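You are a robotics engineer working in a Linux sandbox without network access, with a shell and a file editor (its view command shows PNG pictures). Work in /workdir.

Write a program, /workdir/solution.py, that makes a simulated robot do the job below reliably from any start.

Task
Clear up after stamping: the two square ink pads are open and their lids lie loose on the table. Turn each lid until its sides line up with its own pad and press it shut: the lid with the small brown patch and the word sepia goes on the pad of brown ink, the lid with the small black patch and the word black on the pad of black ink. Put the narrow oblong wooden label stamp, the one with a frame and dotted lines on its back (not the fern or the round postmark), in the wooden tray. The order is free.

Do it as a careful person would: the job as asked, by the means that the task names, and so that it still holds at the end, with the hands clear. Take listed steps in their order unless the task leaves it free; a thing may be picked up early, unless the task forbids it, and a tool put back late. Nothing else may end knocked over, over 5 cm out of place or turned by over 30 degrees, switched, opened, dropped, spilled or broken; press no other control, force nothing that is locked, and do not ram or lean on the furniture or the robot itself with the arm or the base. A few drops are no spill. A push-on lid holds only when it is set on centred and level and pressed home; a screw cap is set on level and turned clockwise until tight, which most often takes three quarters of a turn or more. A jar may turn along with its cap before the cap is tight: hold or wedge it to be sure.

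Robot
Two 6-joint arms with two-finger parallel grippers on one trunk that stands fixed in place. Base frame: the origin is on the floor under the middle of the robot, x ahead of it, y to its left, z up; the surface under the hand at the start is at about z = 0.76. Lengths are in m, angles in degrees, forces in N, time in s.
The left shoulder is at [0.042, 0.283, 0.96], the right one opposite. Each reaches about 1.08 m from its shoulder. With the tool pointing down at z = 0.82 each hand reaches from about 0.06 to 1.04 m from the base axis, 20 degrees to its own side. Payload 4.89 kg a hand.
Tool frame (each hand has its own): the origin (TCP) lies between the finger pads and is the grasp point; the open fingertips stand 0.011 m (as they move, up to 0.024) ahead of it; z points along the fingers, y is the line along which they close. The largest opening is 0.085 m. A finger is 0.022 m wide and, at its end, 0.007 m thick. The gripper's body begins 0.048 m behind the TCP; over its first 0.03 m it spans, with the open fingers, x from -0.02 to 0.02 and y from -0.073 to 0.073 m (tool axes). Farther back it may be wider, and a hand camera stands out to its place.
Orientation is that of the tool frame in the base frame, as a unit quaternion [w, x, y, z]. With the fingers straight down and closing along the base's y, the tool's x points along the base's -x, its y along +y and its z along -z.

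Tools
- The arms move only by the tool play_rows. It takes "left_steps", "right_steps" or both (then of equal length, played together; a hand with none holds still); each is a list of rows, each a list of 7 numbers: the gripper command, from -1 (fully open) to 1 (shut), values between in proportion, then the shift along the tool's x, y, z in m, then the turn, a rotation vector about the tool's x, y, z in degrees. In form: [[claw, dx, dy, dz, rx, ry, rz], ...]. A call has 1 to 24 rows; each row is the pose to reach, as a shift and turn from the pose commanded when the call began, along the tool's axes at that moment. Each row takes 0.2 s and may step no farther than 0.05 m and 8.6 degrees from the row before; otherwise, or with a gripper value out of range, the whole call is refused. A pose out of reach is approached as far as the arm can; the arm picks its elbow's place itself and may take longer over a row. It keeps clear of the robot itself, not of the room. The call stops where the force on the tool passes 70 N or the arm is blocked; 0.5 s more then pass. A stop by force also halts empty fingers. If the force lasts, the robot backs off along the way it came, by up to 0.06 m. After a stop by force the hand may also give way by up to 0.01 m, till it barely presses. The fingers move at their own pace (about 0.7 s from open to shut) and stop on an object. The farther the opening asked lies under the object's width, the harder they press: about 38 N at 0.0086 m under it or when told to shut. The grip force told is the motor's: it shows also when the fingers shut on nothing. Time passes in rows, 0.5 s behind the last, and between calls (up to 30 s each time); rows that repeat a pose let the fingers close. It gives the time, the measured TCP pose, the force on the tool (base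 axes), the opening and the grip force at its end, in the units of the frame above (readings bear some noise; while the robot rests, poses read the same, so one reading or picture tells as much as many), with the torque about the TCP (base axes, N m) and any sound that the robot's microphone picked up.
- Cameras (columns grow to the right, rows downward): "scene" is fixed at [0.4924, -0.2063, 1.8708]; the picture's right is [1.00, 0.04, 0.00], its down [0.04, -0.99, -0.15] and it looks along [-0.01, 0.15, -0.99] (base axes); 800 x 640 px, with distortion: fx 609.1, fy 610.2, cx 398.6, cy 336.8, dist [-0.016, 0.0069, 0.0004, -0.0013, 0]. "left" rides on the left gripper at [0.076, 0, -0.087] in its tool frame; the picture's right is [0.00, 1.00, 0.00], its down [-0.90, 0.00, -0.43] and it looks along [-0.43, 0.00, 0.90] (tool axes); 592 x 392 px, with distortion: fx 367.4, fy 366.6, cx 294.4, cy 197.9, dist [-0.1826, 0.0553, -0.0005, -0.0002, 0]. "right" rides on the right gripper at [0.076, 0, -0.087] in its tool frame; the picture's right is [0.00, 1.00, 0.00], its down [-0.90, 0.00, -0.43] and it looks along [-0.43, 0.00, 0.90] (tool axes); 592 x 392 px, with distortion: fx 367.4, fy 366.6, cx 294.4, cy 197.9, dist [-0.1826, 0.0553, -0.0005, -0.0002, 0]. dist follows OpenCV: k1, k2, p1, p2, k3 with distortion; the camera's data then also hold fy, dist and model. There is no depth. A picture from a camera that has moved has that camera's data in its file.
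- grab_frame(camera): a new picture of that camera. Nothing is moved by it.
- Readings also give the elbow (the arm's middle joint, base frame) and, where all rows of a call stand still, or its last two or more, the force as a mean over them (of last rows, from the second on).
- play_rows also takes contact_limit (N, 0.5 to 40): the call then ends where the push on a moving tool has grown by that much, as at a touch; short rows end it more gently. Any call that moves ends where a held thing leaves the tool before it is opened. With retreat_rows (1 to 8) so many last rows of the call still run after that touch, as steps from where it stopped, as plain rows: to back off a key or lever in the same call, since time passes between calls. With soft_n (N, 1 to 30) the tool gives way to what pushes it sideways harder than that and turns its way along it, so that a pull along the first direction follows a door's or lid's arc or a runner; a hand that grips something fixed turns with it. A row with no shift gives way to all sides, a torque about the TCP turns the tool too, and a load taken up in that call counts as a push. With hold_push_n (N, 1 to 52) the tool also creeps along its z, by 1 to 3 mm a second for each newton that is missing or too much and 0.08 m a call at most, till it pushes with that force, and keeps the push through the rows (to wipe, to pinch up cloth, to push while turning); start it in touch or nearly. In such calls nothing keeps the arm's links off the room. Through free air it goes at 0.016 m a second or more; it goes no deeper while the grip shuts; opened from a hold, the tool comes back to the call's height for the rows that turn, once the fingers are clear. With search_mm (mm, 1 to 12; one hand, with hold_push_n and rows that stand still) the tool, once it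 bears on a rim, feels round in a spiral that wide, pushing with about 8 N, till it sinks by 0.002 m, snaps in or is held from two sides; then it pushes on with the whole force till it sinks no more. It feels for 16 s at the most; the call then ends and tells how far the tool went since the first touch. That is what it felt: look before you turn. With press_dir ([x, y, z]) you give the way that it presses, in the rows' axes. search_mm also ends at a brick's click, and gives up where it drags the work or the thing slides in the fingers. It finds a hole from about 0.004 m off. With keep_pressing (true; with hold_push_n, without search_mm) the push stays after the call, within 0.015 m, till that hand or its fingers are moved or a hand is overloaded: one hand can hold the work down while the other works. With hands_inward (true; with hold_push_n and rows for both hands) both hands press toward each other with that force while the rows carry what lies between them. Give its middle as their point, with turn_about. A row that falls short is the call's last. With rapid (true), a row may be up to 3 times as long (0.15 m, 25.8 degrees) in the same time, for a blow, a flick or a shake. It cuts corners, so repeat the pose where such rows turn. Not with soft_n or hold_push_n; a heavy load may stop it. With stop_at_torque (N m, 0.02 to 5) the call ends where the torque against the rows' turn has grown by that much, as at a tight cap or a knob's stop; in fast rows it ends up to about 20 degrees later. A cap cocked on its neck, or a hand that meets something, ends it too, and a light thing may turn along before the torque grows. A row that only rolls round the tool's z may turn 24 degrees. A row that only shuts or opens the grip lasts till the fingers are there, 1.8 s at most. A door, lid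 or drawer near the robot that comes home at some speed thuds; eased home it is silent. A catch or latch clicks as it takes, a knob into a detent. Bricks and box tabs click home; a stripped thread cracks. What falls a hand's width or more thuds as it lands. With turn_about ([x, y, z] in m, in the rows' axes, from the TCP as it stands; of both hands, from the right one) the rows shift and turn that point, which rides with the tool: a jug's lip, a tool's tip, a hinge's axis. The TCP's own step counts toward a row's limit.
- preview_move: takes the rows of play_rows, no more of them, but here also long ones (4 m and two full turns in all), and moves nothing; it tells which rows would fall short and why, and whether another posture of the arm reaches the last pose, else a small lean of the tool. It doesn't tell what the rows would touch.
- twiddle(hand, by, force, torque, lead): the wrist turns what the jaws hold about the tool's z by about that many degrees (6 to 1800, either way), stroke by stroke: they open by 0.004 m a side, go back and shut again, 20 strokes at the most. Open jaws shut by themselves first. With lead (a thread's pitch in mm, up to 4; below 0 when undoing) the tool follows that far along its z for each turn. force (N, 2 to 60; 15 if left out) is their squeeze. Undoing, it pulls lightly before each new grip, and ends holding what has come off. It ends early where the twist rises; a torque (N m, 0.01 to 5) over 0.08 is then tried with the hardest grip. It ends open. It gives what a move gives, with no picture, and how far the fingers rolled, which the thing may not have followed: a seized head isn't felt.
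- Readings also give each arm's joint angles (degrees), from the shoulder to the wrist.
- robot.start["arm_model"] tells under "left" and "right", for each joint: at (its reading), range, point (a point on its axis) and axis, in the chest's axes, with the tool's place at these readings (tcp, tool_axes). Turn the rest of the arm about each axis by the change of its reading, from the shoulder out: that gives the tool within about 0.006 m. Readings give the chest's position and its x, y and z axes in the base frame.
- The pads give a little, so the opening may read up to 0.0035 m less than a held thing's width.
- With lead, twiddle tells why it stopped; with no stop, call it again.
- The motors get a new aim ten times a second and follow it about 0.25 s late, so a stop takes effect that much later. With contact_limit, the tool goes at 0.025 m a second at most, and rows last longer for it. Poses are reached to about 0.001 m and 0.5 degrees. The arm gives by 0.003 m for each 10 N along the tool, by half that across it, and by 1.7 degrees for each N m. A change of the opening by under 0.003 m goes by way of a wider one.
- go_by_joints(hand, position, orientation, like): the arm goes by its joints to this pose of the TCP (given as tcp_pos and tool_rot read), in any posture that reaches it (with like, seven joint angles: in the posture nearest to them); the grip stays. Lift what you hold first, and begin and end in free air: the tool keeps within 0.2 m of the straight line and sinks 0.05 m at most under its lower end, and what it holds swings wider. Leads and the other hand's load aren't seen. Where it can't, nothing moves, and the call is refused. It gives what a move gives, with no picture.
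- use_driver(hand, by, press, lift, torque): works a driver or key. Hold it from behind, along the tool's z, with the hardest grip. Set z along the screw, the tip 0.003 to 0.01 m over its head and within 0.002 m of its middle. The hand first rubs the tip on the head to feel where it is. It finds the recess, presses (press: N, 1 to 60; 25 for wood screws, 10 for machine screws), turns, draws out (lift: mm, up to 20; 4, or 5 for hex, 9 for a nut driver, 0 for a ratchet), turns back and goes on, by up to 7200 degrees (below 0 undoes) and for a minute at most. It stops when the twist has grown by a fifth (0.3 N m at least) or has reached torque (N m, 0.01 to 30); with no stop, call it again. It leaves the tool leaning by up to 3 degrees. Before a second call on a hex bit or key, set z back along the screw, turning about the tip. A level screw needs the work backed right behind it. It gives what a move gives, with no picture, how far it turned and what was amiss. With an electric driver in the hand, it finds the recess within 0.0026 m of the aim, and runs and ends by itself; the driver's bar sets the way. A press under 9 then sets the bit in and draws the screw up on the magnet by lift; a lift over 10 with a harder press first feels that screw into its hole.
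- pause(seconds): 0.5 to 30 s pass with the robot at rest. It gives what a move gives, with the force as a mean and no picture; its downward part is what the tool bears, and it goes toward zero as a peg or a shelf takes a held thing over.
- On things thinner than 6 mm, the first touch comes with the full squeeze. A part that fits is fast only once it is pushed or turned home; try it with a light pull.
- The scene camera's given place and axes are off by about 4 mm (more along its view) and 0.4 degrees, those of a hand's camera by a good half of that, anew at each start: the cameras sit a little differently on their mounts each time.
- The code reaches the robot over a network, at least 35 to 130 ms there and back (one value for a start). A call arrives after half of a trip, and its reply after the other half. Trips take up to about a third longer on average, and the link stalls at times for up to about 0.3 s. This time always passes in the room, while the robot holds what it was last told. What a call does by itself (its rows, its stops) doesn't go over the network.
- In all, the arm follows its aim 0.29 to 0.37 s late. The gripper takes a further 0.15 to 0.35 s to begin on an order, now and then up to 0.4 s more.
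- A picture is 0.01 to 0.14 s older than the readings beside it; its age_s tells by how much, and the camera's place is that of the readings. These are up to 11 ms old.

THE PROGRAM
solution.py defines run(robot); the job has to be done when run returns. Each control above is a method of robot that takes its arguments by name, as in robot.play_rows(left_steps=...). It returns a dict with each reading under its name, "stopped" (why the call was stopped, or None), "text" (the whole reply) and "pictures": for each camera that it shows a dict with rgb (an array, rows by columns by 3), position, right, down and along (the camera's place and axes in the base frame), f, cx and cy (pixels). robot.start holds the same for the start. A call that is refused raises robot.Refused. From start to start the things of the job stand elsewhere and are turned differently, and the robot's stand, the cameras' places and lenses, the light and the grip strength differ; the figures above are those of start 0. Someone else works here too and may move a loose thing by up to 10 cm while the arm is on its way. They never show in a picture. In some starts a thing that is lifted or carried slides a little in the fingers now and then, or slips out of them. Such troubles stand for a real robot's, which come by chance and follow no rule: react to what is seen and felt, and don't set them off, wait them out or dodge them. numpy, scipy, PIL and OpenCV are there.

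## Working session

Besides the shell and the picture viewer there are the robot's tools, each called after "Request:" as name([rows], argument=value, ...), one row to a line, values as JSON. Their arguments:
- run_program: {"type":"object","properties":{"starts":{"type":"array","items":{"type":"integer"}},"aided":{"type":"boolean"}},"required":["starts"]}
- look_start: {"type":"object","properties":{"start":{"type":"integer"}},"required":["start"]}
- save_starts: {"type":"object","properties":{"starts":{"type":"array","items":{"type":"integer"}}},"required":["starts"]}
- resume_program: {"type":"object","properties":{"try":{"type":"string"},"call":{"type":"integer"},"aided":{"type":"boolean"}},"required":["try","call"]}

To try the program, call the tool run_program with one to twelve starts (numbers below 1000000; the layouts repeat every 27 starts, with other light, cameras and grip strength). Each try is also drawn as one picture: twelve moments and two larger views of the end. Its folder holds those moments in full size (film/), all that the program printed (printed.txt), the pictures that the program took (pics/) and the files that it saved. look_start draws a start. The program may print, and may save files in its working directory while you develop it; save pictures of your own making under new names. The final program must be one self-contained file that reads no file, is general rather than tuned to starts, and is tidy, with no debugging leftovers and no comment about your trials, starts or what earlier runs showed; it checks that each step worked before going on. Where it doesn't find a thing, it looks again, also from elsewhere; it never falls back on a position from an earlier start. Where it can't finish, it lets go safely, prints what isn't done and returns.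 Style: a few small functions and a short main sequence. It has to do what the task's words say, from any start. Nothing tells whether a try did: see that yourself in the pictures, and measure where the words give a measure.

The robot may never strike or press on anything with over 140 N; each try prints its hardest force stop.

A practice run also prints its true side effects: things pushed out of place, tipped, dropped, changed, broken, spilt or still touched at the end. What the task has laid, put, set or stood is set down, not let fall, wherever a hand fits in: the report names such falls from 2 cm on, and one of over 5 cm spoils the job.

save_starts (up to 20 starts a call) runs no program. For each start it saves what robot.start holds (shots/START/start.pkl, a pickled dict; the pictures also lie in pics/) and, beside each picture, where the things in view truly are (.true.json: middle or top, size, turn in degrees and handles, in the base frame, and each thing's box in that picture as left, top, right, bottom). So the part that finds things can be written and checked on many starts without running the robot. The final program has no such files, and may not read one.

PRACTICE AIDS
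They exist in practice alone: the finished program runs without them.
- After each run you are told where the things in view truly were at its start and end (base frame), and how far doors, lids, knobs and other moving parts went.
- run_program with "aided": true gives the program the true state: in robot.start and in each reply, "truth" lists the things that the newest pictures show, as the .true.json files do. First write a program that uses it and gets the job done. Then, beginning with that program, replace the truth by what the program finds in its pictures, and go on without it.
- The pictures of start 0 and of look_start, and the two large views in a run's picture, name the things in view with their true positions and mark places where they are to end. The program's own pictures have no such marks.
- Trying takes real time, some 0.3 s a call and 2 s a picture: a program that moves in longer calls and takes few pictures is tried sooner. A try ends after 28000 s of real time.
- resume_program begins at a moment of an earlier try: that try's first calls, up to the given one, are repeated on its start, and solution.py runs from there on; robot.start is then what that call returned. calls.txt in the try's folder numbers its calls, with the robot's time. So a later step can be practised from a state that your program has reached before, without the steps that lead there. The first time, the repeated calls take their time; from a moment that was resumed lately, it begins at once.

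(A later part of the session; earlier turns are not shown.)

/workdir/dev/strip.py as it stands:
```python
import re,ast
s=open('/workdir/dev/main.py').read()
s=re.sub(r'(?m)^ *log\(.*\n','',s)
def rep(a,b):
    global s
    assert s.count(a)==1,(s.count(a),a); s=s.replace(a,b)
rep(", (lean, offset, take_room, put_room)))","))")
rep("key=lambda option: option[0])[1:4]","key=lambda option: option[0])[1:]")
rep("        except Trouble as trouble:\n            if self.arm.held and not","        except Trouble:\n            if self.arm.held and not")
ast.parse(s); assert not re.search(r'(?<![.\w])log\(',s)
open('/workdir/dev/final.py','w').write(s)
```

```bash
cd /workdir; python dev/strip.py; cp dev/final.py solution.py; wc solution.py; awk 'length>120' solution.py | wc -l; grep -n "log(" solution.py | head; cat solution.py
```

```text
  807  4844 39506 solution.py
0
150:    image = np.float32(np.log(image + 0.03))
196:                   for layer in (shades[seen], np.log(shades[seen] + 5)))
"""Put the label stamp in the tray and press each lid onto its own ink pad."""
import itertools
from collections import namedtuple

import cv2
import numpy as np
from scipy.ndimage import gaussian_filter1d
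from scipy.optimize import least_squares
from scipy.spatial.transform import Rotation

TABLE, GAMMA = 0.76, 2.2
ORIGIN, UP, LEVEL = np.zeros(3), np.array([0.0, 0.0, 1.0]), np.eye(3)
DOWNWARD = np.diag([-1.0, 1.0, -1.0])
CAMERA, WRIST = np.array([0.0758, 0.0, -0.0873]), np.array([0.0, 0.0, -0.242])
OPEN, PLAY, SQUEEZE, HOVER = 0.085, 0.022, 0.014, 0.04
FINGERTIPS = (0.034, 0.05, 0.074, 0.085), (0.0235, 0.0212, 0.0152, 0.011)  # opening, reach past the TCP
CARRY_HEIGHT, CLEAR_HEIGHT = TABLE + 0.095, TABLE + 0.23
ZONES = {"left": np.array([[0.2, -0.15], [1.0, 0.4]]), "right": np.array([[0.1, -0.55], [0.5, 0.3]])}
LAMP_CORNER = np.array([0.8, -0.36]), 0.27  # centre and radius of the part of the desk that the lamp hangs over
PARKING = {"left": (0.42, 0.58), "right": (0.45, -0.42)}
HAND = np.array([[(-0.02, -0.075, -0.105), (0.02, 0.075, -0.025)],    # boxes in the tool frame: knuckles
                 [(-0.04, -0.04, -0.3), (0.04, 0.04, -0.07)],         # body
                 [(0.04, -0.018, -0.13), (0.105, 0.018, -0.07)],      # camera
                 [(-0.072, -0.025, -0.135), (-0.03, 0.025, -0.085)],  # plug
                 [(-0.06, -0.06, -0.3), (0.06, 0.06, -0.18)]])        # wrist


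class Trouble(Exception):
    """A step did not work."""


def require(condition, complaint):
    if not condition:
        raise Trouble(complaint)


# Geometry

class Pose(namedtuple("Pose", "pos axes")):
    """A frame. outer() takes points from it to the frame that it is given in, inner() the other way."""

    def outer(self, points):
        return self.pos + np.asarray(points) @ self.axes.T

    def inner(self, points):
        return (np.asarray(points) - self.pos) @ self.axes

    def __mul__(self, other):
        return Pose(self.outer(other.pos), self.axes @ other.axes)

    def inverse(self):
        return Pose(self.inner(ORIGIN), self.axes.T)

    def shifted(self, shift):
        return Pose(self.pos + shift, self.axes)

    def nudged(self, change):
        return self * Pose(change[:3] / 1000, turn(change[3:]))


def turn(vector):
    return Rotation.from_rotvec(vector, degrees=True).as_matrix()


def tool_axes(yaw, lean=0.0):
    return turn(yaw * UP) @ DOWNWARD @ turn([0, -lean, 0])


def heading(vector):
    return np.degrees(np.arctan2(vector[1], vector[0]))


def distance(a, b):
    return np.linalg.norm(a[..., :2] - b[..., :2], axis=-1)


def grid(pose, reach, cell):
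    xs, ys = (np.arange(-n, n + 1) * cell for n in (np.broadcast_to(reach, 2) / cell).astype(int))
    return pose.outer(np.dstack(np.meshgrid(xs, ys, 0)))


# Pictures

class Picture:
    def __init__(self, data, camera=None):
        self.data, self.rgb = data, data["rgb"].astype(np.float32)
        axes = np.column_stack([data["right"], data["down"], data["along"]])
        self.camera = Pose(np.array(data["position"] if camera is None else camera), axes)

    def pixels(self, points):
        rays = self.camera.inner(points)
        flat = np.clip(rays[..., :2] / np.maximum(rays[..., 2:], 1e-3), -1.5, 1.5)
        k1, k2, p1, p2, k3 = self.data["dist"]
        r2 = (flat ** 2).sum(-1, keepdims=True)
        flat = flat * (1 + r2 * (k1 + r2 * (k2 + r2 * k3)) + 2 * flat @ [[p2], [p1]]) + r2 * [p2, p1]
        return flat * [self.data["f"], self.data["fy"]] + [self.data["cx"], self.data["cy"]]

    def colours(self, points, blur=0.1):
        """Colours at a sheet of points in the base frame, NaN where it is out of view."""
        return cv2.remap(cv2.GaussianBlur(self.rgb, (0, 0), blur), np.float32(self.pixels(points)), None,
                         cv2.INTER_LINEAR, borderValue=(np.nan,) * 3)

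    def pixel_size(self, point):
        return np.linalg.norm(point - self.camera.pos) / self.data["f"]


def within(x, y, half_x, half_y):
    return (abs(x) < half_x) & (abs(y) < half_y)


# How light each thing is from above, at x and y in mm from its middle.

def lid_shade(x, y):
    return np.select([within(x + 12.6, y - 22, 3, 4.5), within(x - 13.5, y, 6.5, 24), within(x + 1, y, 5, 25),
                      within(x, y, 31, 31), within(x, y, 37, 37)], [0.2, 0.5, 0.62, 0.8, 0.1], 0.5)


def pad_shade(x, y):
    return np.select([within(x, y, 29, 29), within(x, y, 37, 37)], [0.28, 0.1], 0.55)


def stamp_shade(x, y):
    outer, inner = (np.max([abs(x) * 0.6 - a, abs(y) - a, (abs(x) * 0.6 + abs(y) - b) * 0.7], axis=0)
                    for a, b in ((14.6, 25.2), (12.1, 20.2)))
    lines = (abs(outer) < 0.6) | (abs(inner) < 0.3) | within(x, abs(y) - 3.15, 14.3, 0.3)
    return np.select([lines, within(x, y, 27.5, 16.7)], [0.34, 0.8], 0.36)


def tray_shade(x, y):
    return np.select([within(x, y, 110, 57), within(x, y, 124, 69), within(x, y, 130, 75)], [0.7, 0.45, 0.8], 0.4)


# A thing's pose is that of the middle of its top. face: half the side of the light square on it.
# roll: how far a tumbled stamp is tipped toward its own y, so that it settles on its next face.
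Kind = namedtuple("Kind", "name size shade period least_match face roll", defaults=(None, 0))
LID = Kind("lid", np.array([0.074, 0.074, 0.0115]), lid_shade, 360, 0.5, 0.0308)
PAD = Kind("pad", np.array([0.076, 0.076, 0.0145]), pad_shade, 90, 0.5, 0.029)
STAMP = Kind("label stamp", np.array([0.056, 0.034, 0.025]), stamp_shade, 180, 0.36)
TRAY = Kind("tray", np.array([0.26, 0.15, 0.022]), tray_shade, 180, 0.38)
LEANING = Kind(STAMP.name, np.array([0.045, 0.034, 0.035]), lambda x, y: stamp_shade(x / 0.8, y), 180, 0.3)
UPTURNED = STAMP._replace(roll=65)
ON_SIDE = STAMP._replace(size=STAMP.size[[0, 2, 1]], roll=50)
ON_END = STAMP._replace(size=STAMP.size[[1, 2, 0]], roll=50)
SHUT_LID_OVER_PAD, TRAY_FLOOR = 0.0045, 0.004
SLIDE, SLIDE_AND_RISE, FREE = [0, 1, 5], [0, 1, 2, 5], [0, 1, 2, 3, 4, 5]
SIDES = np.repeat([[1, 0, 0], [0, 1, 0], [-1, 0, 0], [0, -1, 0]], 24, axis=0)


def contrast(image, spread):
    image = np.float32(np.log(image + 0.03))
    mean, share = (cv2.GaussianBlur(np.float32(layer), (0, 0), spread)
                   for layer in (np.nan_to_num(image), np.isfinite(image)))
    return np.nan_to_num(image - mean / (share + 1e-6))


def template(kind, cell):
    points = grid(Pose(ORIGIN, LEVEL), 0.55 * kind.size[:2] + 10 * cell, cell / 5) * 1000
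    shade = contrast(cv2.GaussianBlur(kind.shade(points[..., 0], points[..., 1]), (0, 0), 4.5), 20)
    middle, half = np.array(shade.shape) // 2, (0.55 * kind.size[1::-1] / cell).astype(int) * 5
    shade = shade[tuple(slice(m - h, m + h + 1, 5) for m, h in zip(middle, half))]
    return (shade - shade.mean()) / shade.std() / shade.size


def matches(picture, kind, centre, radius, rise=0.0):
    """Yield the match and pose of what looks most like this kind of thing round the centre, best first."""
    centre = np.r_[centre[:2], TABLE + kind.size[2] + rise]
    pixel = picture.pixel_size(centre)
    cell = max(pixel, kind.size[1] / 40)
    pattern = template(kind, cell)
    points = grid(Pose(centre, LEVEL), radius + 0.7 * kind.size[0], cell)
    image = contrast(picture.colours(points, 0.6 * cell / pixel).mean(2) / 255, 4)
    best, best_yaw = np.zeros((2,) + image.shape)
    for yaw in range(0, kind.period, max(3, kind.period // 60)):
        matrix = cv2.getRotationMatrix2D((len(image) // 2,) * 2, yaw, 1)
        turned = cv2.warpAffine(image, matrix, image.shape)
        variance = cv2.blur(turned ** 2, pattern.shape[::-1]) - cv2.blur(turned, pattern.shape[::-1]) ** 2
        match = cv2.filter2D(turned, -1, pattern) / np.sqrt(variance + 0.001)
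        match = cv2.warpAffine(match, cv2.invertAffineTransform(matrix), image.shape)
        best_yaw[match > best] = yaw
        best = np.maximum(best, match)
    best[distance(points, centre) > radius] = 0
    while best.any():
        at = np.unravel_index(best.argmax(), best.shape)
        yield best[at], Pose(points[at], turn(best_yaw[at] * UP))
        best[distance(points, points[at]) < 0.8 * kind.size[1]] = 0


def edge_rays(picture, kind, pose, reach):
    """Camera rays to where the light square falls off to its dark rim, and the side that each lies on."""
    steps, step = np.linspace(-reach, reach, 81, retstep=True)
    outline = kind.face * (SIDES + np.cross(UP, SIDES) * np.tile(np.linspace(-0.8, 0.8, 24), 4)[:, None])
    shades = picture.colours(pose.outer(outline[:, None] + SIDES[:, None] * steps[:, None])).mean(2)
    seen = np.isfinite(shades[:, abs(steps) < 0.0031]).all(1)
    width = max(0.7 * picture.pixel_size(pose.pos), reach / 10)
    fall, share = (np.nan_to_num(-gaussian_filter1d(layer, width / step, order=1, mode="nearest"))
                   for layer in (shades[seen], np.log(shades[seen] + 5)))
    fall *= abs(steps - steps[share.argmax(1), None]) < 4 * width
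    weights = np.maximum(fall - 0.5 * fall.max(1, keepdims=True), 1e-9)
    edge = outline[seen] + SIDES[seen] * (weights @ steps / weights.sum(1))[:, None]
    return picture.camera.inner(pose.outer(edge)), SIDES[seen]


def edge_errors(kind, camera, rays, sides):
    """How far the rays miss the square's sides, in mm; the camera's pose is given in the thing's frame."""
    rays = rays @ camera.axes.T
    return 1000 * (((camera.pos - rays * camera.pos[2] / rays[:, 2:]) * sides).sum(1) - kind.face)


def settle(picture, kind, pose, stages):
    """Draw the pose onto the square's edges, stage by stage. Return how far the edges miss it, and the pose."""
    for reach, free in stages:
        spread = np.eye(6)[free]
        rays, sides = edge_rays(picture, kind, pose, reach)
        if abs(sides).sum(0)[:2].min() < 8:
            return np.ones(1), pose
        result = least_squares(
            lambda change: edge_errors(kind, pose.nudged(change @ spread).inverse() * picture.camera, rays, sides),
            np.zeros(len(free)), loss="cauchy", f_scale=150 * reach)
        pose = pose.nudged(result.x @ spread)
    return np.minimum(abs(result.fun), 1), pose


def fit(picture, kind, pose, freedom):
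    """The exact pose of a lid or pad that lies about at this pose, or None if it is not there."""
    untilted = SLIDE_AND_RISE if freedom is FREE else freedom
    bold, wary = [(0.014, SLIDE), (0.008, freedom), (0.004, freedom)], [(0.006, untilted), (0.004, untilted)]
    misses, pose = min((settle(picture, kind, pose, stages + [(0.003, freedom)]) for stages in (bold, wary)),
                       key=lambda option: option[0].mean())
    least_share = 0.8 if kind is LID else 0.6  # glare on a pad's rim can hide a stretch of the edge
    return pose if np.mean(misses < 0.7) > least_share else None


def ink_of(picture, kind, pose):
    """The ink on a pad's cushion or a lid's patch, or None if this is no such thing."""
    def colour(x, y, reach):
        return np.median(picture.colours(grid(Pose(pose.outer([x, y, 0]), pose.axes), reach, 0.0005)), axis=(0, 1))

    middle = colour(0, 0, 0.02)
    red, green, _ = middle / np.nanmedian(picture.colours(grid(pose, 0.15, 0.003)), axis=(0, 1))
    if kind is PAD and green < 0.95:  # a cushion is darker than its surroundings, a label lighter
        return "brown" if red > 1.1 * green else "black"
    if kind is LID and green > 0.95:  # glare adds light, but leaves the hue of what the patch absorbs alone
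        red, green, _ = 1 - (colour(-0.0126, 0.022, 0.002) / middle) ** GAMMA
        if green > 0.38:
            return "brown" if red < 0.955 * green else "black"


def print_match(picture, kind, pose, cell=0.0005):
    """How well the face at this pose matches what is printed on this kind of thing."""
    x, y, _ = np.moveaxis(1000 * grid(Pose(ORIGIN, LEVEL), kind.size[:2] / 2 - 0.0013, cell / 3), 2, 0)
    drawing = cv2.GaussianBlur(np.float32(kind.shade(x, y)), (0, 0), 2.4 * picture.pixel_size(pose.pos) / cell)
    face = np.nan_to_num(picture.colours(grid(pose, kind.size[:2] / 2 + 0.0015, cell)).mean(2))
    return cv2.matchTemplate(face, drawing[::3, ::3], cv2.TM_CCOEFF_NORMED).max()


def rubber_patch(picture, place):
    """The pose, length and width of the patch of a stamp's red rubber nearest to the place, or None."""
    points = grid(Pose(np.r_[place[:2], TABLE + 0.03], LEVEL), 0.18, 0.001)
    red, green, blue = np.moveaxis(picture.colours(points, 0.7) + 5, 2, 0)
    redness = red / green * np.minimum(blue / green, green / blue)
    count, labels = cv2.connectedComponents(np.uint8(redness > 1.18 * np.nanmedian(redness)))
    patches = []
    for spots in (points[labels == label] for label in range(1, count)):
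        if len(spots) > 40:
            spreads, axes = np.linalg.eigh(np.cov(spots[:, :2].T))
            width, length = np.sqrt(12 * abs(spreads))
            if 0.02 < length < 0.064 and width < length - 0.013:
                patches.append((Pose(spots.mean(0), turn(heading(axes[:, 1]) * UP)), length, width))
    return min(patches, key=lambda patch: distance(patch[0].pos, place), default=None)


def locate(picture, kind, ink, place, radius):
    """The pose of such a thing near the place, or None."""
    for match, pose in matches(picture, kind, place, radius):
        if match < kind.least_match:
            return None
        if kind is LID:
            pose = fit(picture, kind, pose, FREE)
            pose = pose and max((pose * Pose(ORIGIN, turn(yaw * UP)) for yaw in range(0, 360, 90)),
                                key=lambda turned: print_match(picture, kind, turned))
        if kind is PAD:
            pose = fit(picture, kind, pose, SLIDE)
        if kind.name == STAMP.name and print_match(picture, kind, pose) < 0.55:
            continue
        if pose and (not ink or ink_of(picture, kind, pose) == ink):
            return pose


def confirm(picture, kind, pose):
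    """The pose of the thing close under the hand, which must still lie where it was seen."""
    if kind.face:
        seen = fit(picture, kind, pose, FREE)
    else:
        _, found = max((next(matches(picture, kind, pose.pos, 0.015, rise), (0, pose))
                        for rise in np.linspace(-0.009, 0.009, 7)), key=lambda option: option[0])
        there = print_match(picture, kind, found) > 0.42 and abs(found.axes[:, 0] @ pose.axes[:, 0]) > 0.98
        seen = Pose(np.r_[found.pos[:2], pose.pos[2]], pose.axes) if there else None
    require(seen, f"the {kind.name} has been moved")
    return seen


def heights(picture, other, points, cell):
    """Heights over the table by stereo. The rows of points run from the first camera toward the other."""
    images = [view.colours(points) for view in (picture, other)]
    seen = cv2.erode(np.uint8(np.isfinite(images[0] + images[1]).all(2)), np.ones((9, 9)))
    images = [np.uint8(15.9 * np.sqrt(np.nan_to_num(image))) for image in images]
< truncated lines 312-495 >
...s):
        return None
    picture = arm.look()
    _, guess = next(matches(picture, LEANING, last.pos, 0.12), (0, last))
    leaning = locate(picture, LEANING, None, last.pos, 0.12) or spot(arm, LEANING, None, guess.pos, 0.06)
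    patch = rubber_patch(picture, last.pos)
    return (LEANING, leaning) if leaning else patch and inspect_rubber(arm, patch[0])


def calibrate(arm, lid):
    """Find how the hand's camera sits on its mount by looking at one lid from several sides."""
    views = []
    for yaw, lean, height, aside in ((-90, -45, 0.34, 0), (-90, -20, 0.5, 0), (-90, 10, 0.28, 0), (0, -10, 0.31, 0.14),
                                     (0, -10, 0.31, -0.14), (90, 10, 0.28, 0), (90, -20, 0.5, 0), (90, -45, 0.34, 0)):
        goal = aim(tool_axes(yaw, lean), lid.pos, height) * Pose(np.array([0, aside, 0]), LEVEL)
        if arm.reaches(goal):
            arm.move(goal)
            picture = arm.look()
            seen = locate(picture, LID, None, lid.pos, 0.025)
            require(seen, "the lid was lost from sight")
            views.append((picture, *edge_rays(picture, LID, seen, 0.003)))

    def errors(x):
        mount, pose, glare = x[:6], lid.nudged(x[6:12]), x[12]
        return np.concatenate([mount / [3, 3, 3, 0.3, 0.3, 0.3]] + [
            edge_errors(LID, pose.inverse() * picture.camera.nudged(mount), rays, sides)
            - 1000 * glare * picture.pixel_size(lid.pos) for picture, rays, sides in views])

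    result = least_squares(errors, np.zeros(13), loss="soft_l1")
    require(np.median(abs(result.fun)) < 0.3, "the views of the lid disagree")
    arm.mount_error = result.x[:6]


def scan(arm, start, end, step=0.06):
    """Points on top of all that stands on the table along the way between two places."""
    way = step * turn(heading(end - start) * UP)[:, 0]
    stops = [np.r_[end[:2], TABLE] - k * way for k in range(int(distance(start, end) / step) + 2, -2, -1)]
    pictures = []
    for pose in viewpoints(arm, stops, 0.46):
        arm.move(pose)
        pictures.append(arm.look())
        pictures[-1].rgb[235:, :190] = pictures[-1].rgb[235:, -190:] = np.nan  # the fingers
    tops = np.concatenate([raised_points(*pictures[k - 1:k + 2], stops[k]) for k in range(1, len(stops) - 1)])
    cells, counts = np.unique(np.round(tops / 0.005), axis=0, return_counts=True)
    return cells[counts > 3] * 0.005


# Planning

def grasp(kind, quarter, lean, offset):
    """The tool's pose in the thing's frame, and the thing's width between the fingers."""
    width, axes = kind.size[1 - quarter % 2], tool_axes(90 * quarter, lean)
    depth = min(kind.size[2] - 0.0015, 0.018) - 0.011 * abs(np.sin(np.radians(lean)))
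    tips = offset * kind.size[1] * tool_axes(90 * quarter)[:, 0] - depth * UP
    return Pose(tips - np.interp(width, *FINGERTIPS) * axes[:, 2], axes), width


def resting(kind, floor):
    """The pose in which the thing is set down on this spot of a floor."""
    axes = floor.axes @ turn([-kind.roll, 0, 0])
    return Pose(floor.pos + abs(axes[2]) @ kind.size / 2 * UP + kind.size[2] / 2 * axes[:, 2], axes)


def backed(pose, height):
    """The pose drawn back along the tool's axis till it is at least this high."""
    return pose.shifted(pose.axes[:, 2] * max(0, height - pose.pos[2]) / pose.axes[2, 2])


def without(cloud, kind, pose):
    points = pose.inner(cloud)
    return cloud[~(within(points[:, 0], points[:, 1], *kind.size[:2] / 2 + 0.008) & (points[:, 2] < 0.05))]


def clearance(cloud, pose, boxes):
    """The least gap between the cloud and the boxes. Only tall things make it negative: low ones can be felt for."""
    cloud = cloud[distance(cloud, pose.pos) < 0.3]
    points = pose.inner(cloud)[:, None]
    gaps = np.linalg.norm(np.maximum(np.maximum(boxes[:, 0] - points, points - boxes[:, 1]), 0), axis=2)
    return (gaps.min(1) + np.where(cloud[:, 2] < TABLE + 0.04, 0.003, -0.001)).min(initial=1.0)


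def room(arm, cloud, poses, kind, hold, width):
    """How much room the hand and its load have at these poses; below zero if one is out of reach."""
    if not all(map(arm.reaches, poses)):
        return -1.0
    spread, tips = min(OPEN, width + PLAY) / 2 + 0.011, np.interp(width, *FINGERTIPS)
    hand = np.r_[HAND, [[(-0.011, -spread, -0.025), (0.011, spread, tips)]]]
    load = np.array([[kind.size * (-0.5, -0.5, -1), kind.size * (0.5, 0.5, 0)]])
    return min(min(clearance(cloud, pose, hand), clearance(cloud, pose * hold.inverse(), load))
               for pose in poses)


def approach(arm, goal):
    hover = goal.shifted(HOVER * UP)
    return [goal, hover] + arm.path(hover, backed(hover, CLEAR_HEIGHT), 0.05)


def peek(goal, shut):
    """The tool pose beside the hover from which the camera sees the pad past the lid in the fingers."""
    far_edge = shut.pos + PAD.face * turn(heading(goal.axes[:, 0]) * UP)[:, 0]
    return aim(goal.axes, far_edge, goal.outer(CAMERA)[2] + HOVER - shut.pos[2], 2)


def plan(arm, cloud, kind, source, targets):
    """Choose a hold that is clear both where the thing lies and where it goes, and its pose there."""
    def rate(place, hold, width):
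        goal = place * hold
        if not (arm.reaches(goal) and -0.43 < goal.axes[2, 0] < 0.65):  # leaning more, camera or forearm hang too low
            return -1.0, place, hold, width
        poses = approach(arm, goal) + ([peek(goal, place)] if kind is LID and place is not source else [])
        return room(arm, cloud, poses, kind, hold, width), place, hold, width

    options = []
    alike = [(1,), (3,)] if kind.roll else [range(4)]
    for lean, offset, quarters in itertools.product(range(-40, 26, 5), (-0.2, 0, 0.2), alike):
        grasps = [grasp(kind, quarter, lean, offset) for quarter in quarters]
        (take_room, _, hold, width), (put_room, target, put, _) = (
            max((rate(place, *grip) for place in spots for grip in grasps), key=lambda o: min(o[0], 0.022) - 0.1 * o[3])
            for spots in ([source], targets))
        merit = min(take_room, 0.014) + min(put_room, 0.022) - 0.0002 * abs(lean + 3) - 0.005 * abs(offset)
        if min(take_room, put_room) > 0:
            options.append((merit, hold, width, target * put * hold.inverse()))
    require(options, f"there is no room for the hand at the {kind.name} or where it goes")
    return max(options, key=lambda option: option[0])[1:]


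# Handling

class Transfer:
    """One try at taking a thing from where it lies to one of its target poses."""

    def __init__(self, arm, kind, ink, source, targets):
        self.arm, self.kind, self.key, self.source = arm, kind, (kind.name, ink), source
        tops = scan(arm, source.pos, targets[0].pos)
        for pose in [source] + targets:
            tops = without(tops, kind, pose)
        columns = [tops[tops[:, 2] - drop > TABLE] - drop * UP for drop in np.arange(0, 0.2, 0.02)]
        self.cloud = np.concatenate(columns + [tops[tops[:, 2] > TABLE + 0.08] + 0.025 * UP, arm.bumps])
        self.hold, self.width, self.target = plan(arm, self.cloud, kind, source, targets)
        self.opening = min(OPEN, self.width + PLAY)

    def room(self, poses):
        return room(self.arm, self.cloud, poses, self.kind, self.hold, self.width)

    def pick(self):
        arm, kind = self.arm, self.kind
        hover = (self.source * self.hold).shifted(HOVER * UP)
        arm.move(backed(hover, CLEAR_HEIGHT))
        arm.grip(self.opening)
        arm.move(hover)
        if kind is LID or kind is STAMP:
            self.source = confirm(arm.look(), kind, self.source)
        goal = self.source * self.hold
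        arm.move(goal.shifted(HOVER * UP), tolerance=0.0015)
        if arm.feel(goal, 8):
            arm.bumps = np.r_[arm.bumps, arm.pose.outer([(0, side * self.opening, 0.012) for side in (-0.6, 0.6)])]
            raise Trouble(f"the fingers met something beside the {kind.name}")
        arm.grip(self.width - SQUEEZE)
        if abs(arm.gap - self.width) > 0.005:
            arm.grip(self.opening)
            raise Trouble(f"the fingers missed the {kind.name}")
        arm.held = arm.gap

    def route(self, start, goal):
        """Stops on the lowest clear way between two poses: straight or, if that gives more room, by a corner."""
        def merit(stops):
            rooms = np.array([self.room([pose]) for leg in map(self.arm.path, stops, stops[1:]) for pose in leg])
            clear = rooms.min() > min(0.017, 0.8 * self.room([stops[0], stops[-1]]))
            return clear, -np.maximum(0.03 - rooms, 0).sum() - 0.002 * len(rooms)

        corners = [goal.shifted(turn(angle * UP)[:, 0] * size) for angle in range(0, 360, 30) for size in (0.08, 0.15)]
        for height in np.linspace(CARRY_HEIGHT, CLEAR_HEIGHT, 5):
            ways = [[backed(pose, height) for pose in way]
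                    for way in [(start, goal)] + [(start, corner, goal) for corner in corners]]
            best = ways[0] if merit(ways[0])[0] else max(ways, key=merit)
            if merit(best)[0]:
                return best
        return ways[0]

    def carry_over(self, pose):
        arm, start, goal = self.arm, self.arm.pose.shifted(HOVER * UP), (pose * self.hold).shifted(HOVER * UP)
        stops = self.route(start, goal)
        arm.move(start, *stops, goal)

    def set_down(self, pose):
        self.carry_over(pose)
        goal = pose * self.hold
        touched = self.arm.feel(goal.shifted(-0.008 * UP), 5)
        require(touched and self.arm.pose.pos[2] < goal.pos[2] + 0.017, f"the {self.kind.name} did not come to rest")

    def measure_hold(self):
        picture, expected = self.arm.look(), self.arm.pose * self.hold.inverse()
        lid = fit(picture, LID, expected, FREE) or fit(picture, LID, expected.shifted(-0.008 * UP), FREE)
        require(lid, "the lid sits badly in the fingers")
        self.hold = lid.inverse() * self.arm.pose
        return picture, lid

    def check_pad(self):
        """Look past the lid at the pad, and set the target by where it lies."""
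        self.arm.move(peek(self.target * self.hold, self.target))
        picture, lid = self.measure_hold()
        corners = lid.outer(list(itertools.product((-0.038, 0.038), (-0.038, 0.038), (0, -LID.size[2]))))
        picture.rgb[max(0, int(picture.pixels(corners)[:, 1].min())):] = np.nan
        match, pad = next(matches(picture, PAD, self.target.pos, 0.06), (0, self.target))
        quarters = np.round(heading(self.target.axes[:, 0] @ pad.axes) / 90)
        pad = fit(picture, PAD, pad * Pose(ORIGIN, turn(90 * quarters * UP)), SLIDE)
        require(pad and match > 0.4, "the pad has been moved")
        self.target = pad.shifted(SHUT_LID_OVER_PAD * UP)

    def line_up(self, height):
        goal = self.target * self.hold
        require(self.room([goal, goal.shifted(height * UP)]) > 0, "the lid has slid too far in the fingers")
        self.arm.move(goal.shifted(height * UP), tolerance=0.0015)
        return goal

    def press(self):
        """Push the lid down on its pad, and harder if it sits at the right height but has not snapped."""
        self.line_up(0.02)
        self.measure_hold()
        goal = self.line_up(0.014)
        for force, depth in ((14, 0.007), (25, 0.011)):
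            self.arm.feel(goal.shifted(-depth * UP), force)
            if self.arm.snapped or abs(self.arm.pose.pos[2] - goal.pos[2]) > 0.005:
                return

    def press_shut(self):
        for _ in range(2):
            self.carry_over(self.target)
            self.check_pad()
            self.press()
            if self.arm.snapped:
                return
        raise Trouble("the lid did not snap shut")

    def put_back(self):
        """Set the thing down where it came from or, failing that, right under the hand."""
        try:
            self.set_down(self.source)
        except Trouble:
            if self.arm.held:
                self.arm.feel(self.arm.pose.shifted((TABLE - self.arm.pose.pos[2]) * UP), 5)

    def let_go(self):
        arm = self.arm
        arm.last_seen[self.key] = arm.pose * self.hold.inverse()
        if arm.held:
            arm.grip(self.opening)
        above = arm.pose.shifted(HOVER * UP)
        arm.move(above, backed(above, CLEAR_HEIGHT))
        arm.grip(OPEN)

    def run(self, deliver):
        """Pick the thing up, deliver it and draw the hand back."""
        try:
            self.pick()
            deliver()
        except Trouble:
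            if self.arm.held and not self.arm.snapped:
                self.put_back()
            raise
        finally:
            self.let_go()


# The job

def stow_stamp(arm):
    floor = find(arm, TRAY).shifted((TRAY_FLOOR - TRAY.size[2]) * UP)
    kind, stamp = find_tumbled(arm) or (STAMP, find(arm, STAMP))
    targets = [resting(kind, floor * Pose(np.array([along, 0, 0]), turn(yaw * UP)))
               for along in (0, -0.05, 0.05) for yaw in (range(0, 360, 90) if kind.roll else [0])]
    transfer = Transfer(arm, kind, None, stamp, targets)
    transfer.run(lambda: transfer.set_down(transfer.target))
    require(kind is not UPTURNED, "the stamp still lies on its side")
    x, y, _ = find(arm, TRAY).inner(find(arm, STAMP).pos)
    require(within(x, y, *TRAY.size[:2] / 2 - 0.02), "the stamp lies outside the tray")


def shut_pad(arm, ink):
    if not arm.mount_error.any():
        calibrate(arm, find(arm, LID, ink))
    if not arm.snapped:
        lid, pad = find(arm, LID, ink), arm.last_seen.get((PAD.name, ink))
        if pad and distance(lid.pos, pad.pos) < 0.11:  # a lid that lies so near may hide the pad
            pad = arm.last_seen[PAD.name, ink] = locate(arm.look(), PAD, ink, pad.pos, 0.12) or pad
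        else:
            pad = find(arm, PAD, ink)
        transfer = Transfer(arm, LID, ink, lid, [pad.shifted(SHUT_LID_OVER_PAD * UP)])
        transfer.run(transfer.press_shut)
    lid, pad = find(arm, LID, ink), arm.last_seen[PAD.name, ink]
    require(distance(lid.pos, pad.pos) < 0.03, "the lid is not on its pad")


def park(arm):
    """Draw the hand straight back, which clears the lamp, and only then aside."""
    above, parked = backed(arm.pose, CLEAR_HEIGHT), Pose(np.r_[PARKING[arm.side], TABLE + 0.34], tool_axes(0))
    arm.move(above, Pose(np.r_[parked.pos[0], above.pos[1:]], parked.axes), parked)


def attempt(job, description):
    for _ in range(10):
        try:
            return job()
        except Trouble as trouble:
            complaint = trouble
    print(f"Not done: {description} ({complaint}).")


def run(robot):
    left, right = Arm(robot, "left"), Arm(robot, "right")
    for arm in (left, right):
        attempt(lambda: park(arm), f"moving the {arm.side} arm aside")
    attempt(lambda: stow_stamp(right), "putting the label stamp in the tray")
    attempt(lambda: park(right), "moving the right arm aside")
    for ink in ("black", "brown"):
        left.snapped = False
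        attempt(lambda: shut_pad(left, ink), f"shutting the pad of {ink} ink")
    attempt(lambda: park(left), "moving the left arm aside")
```

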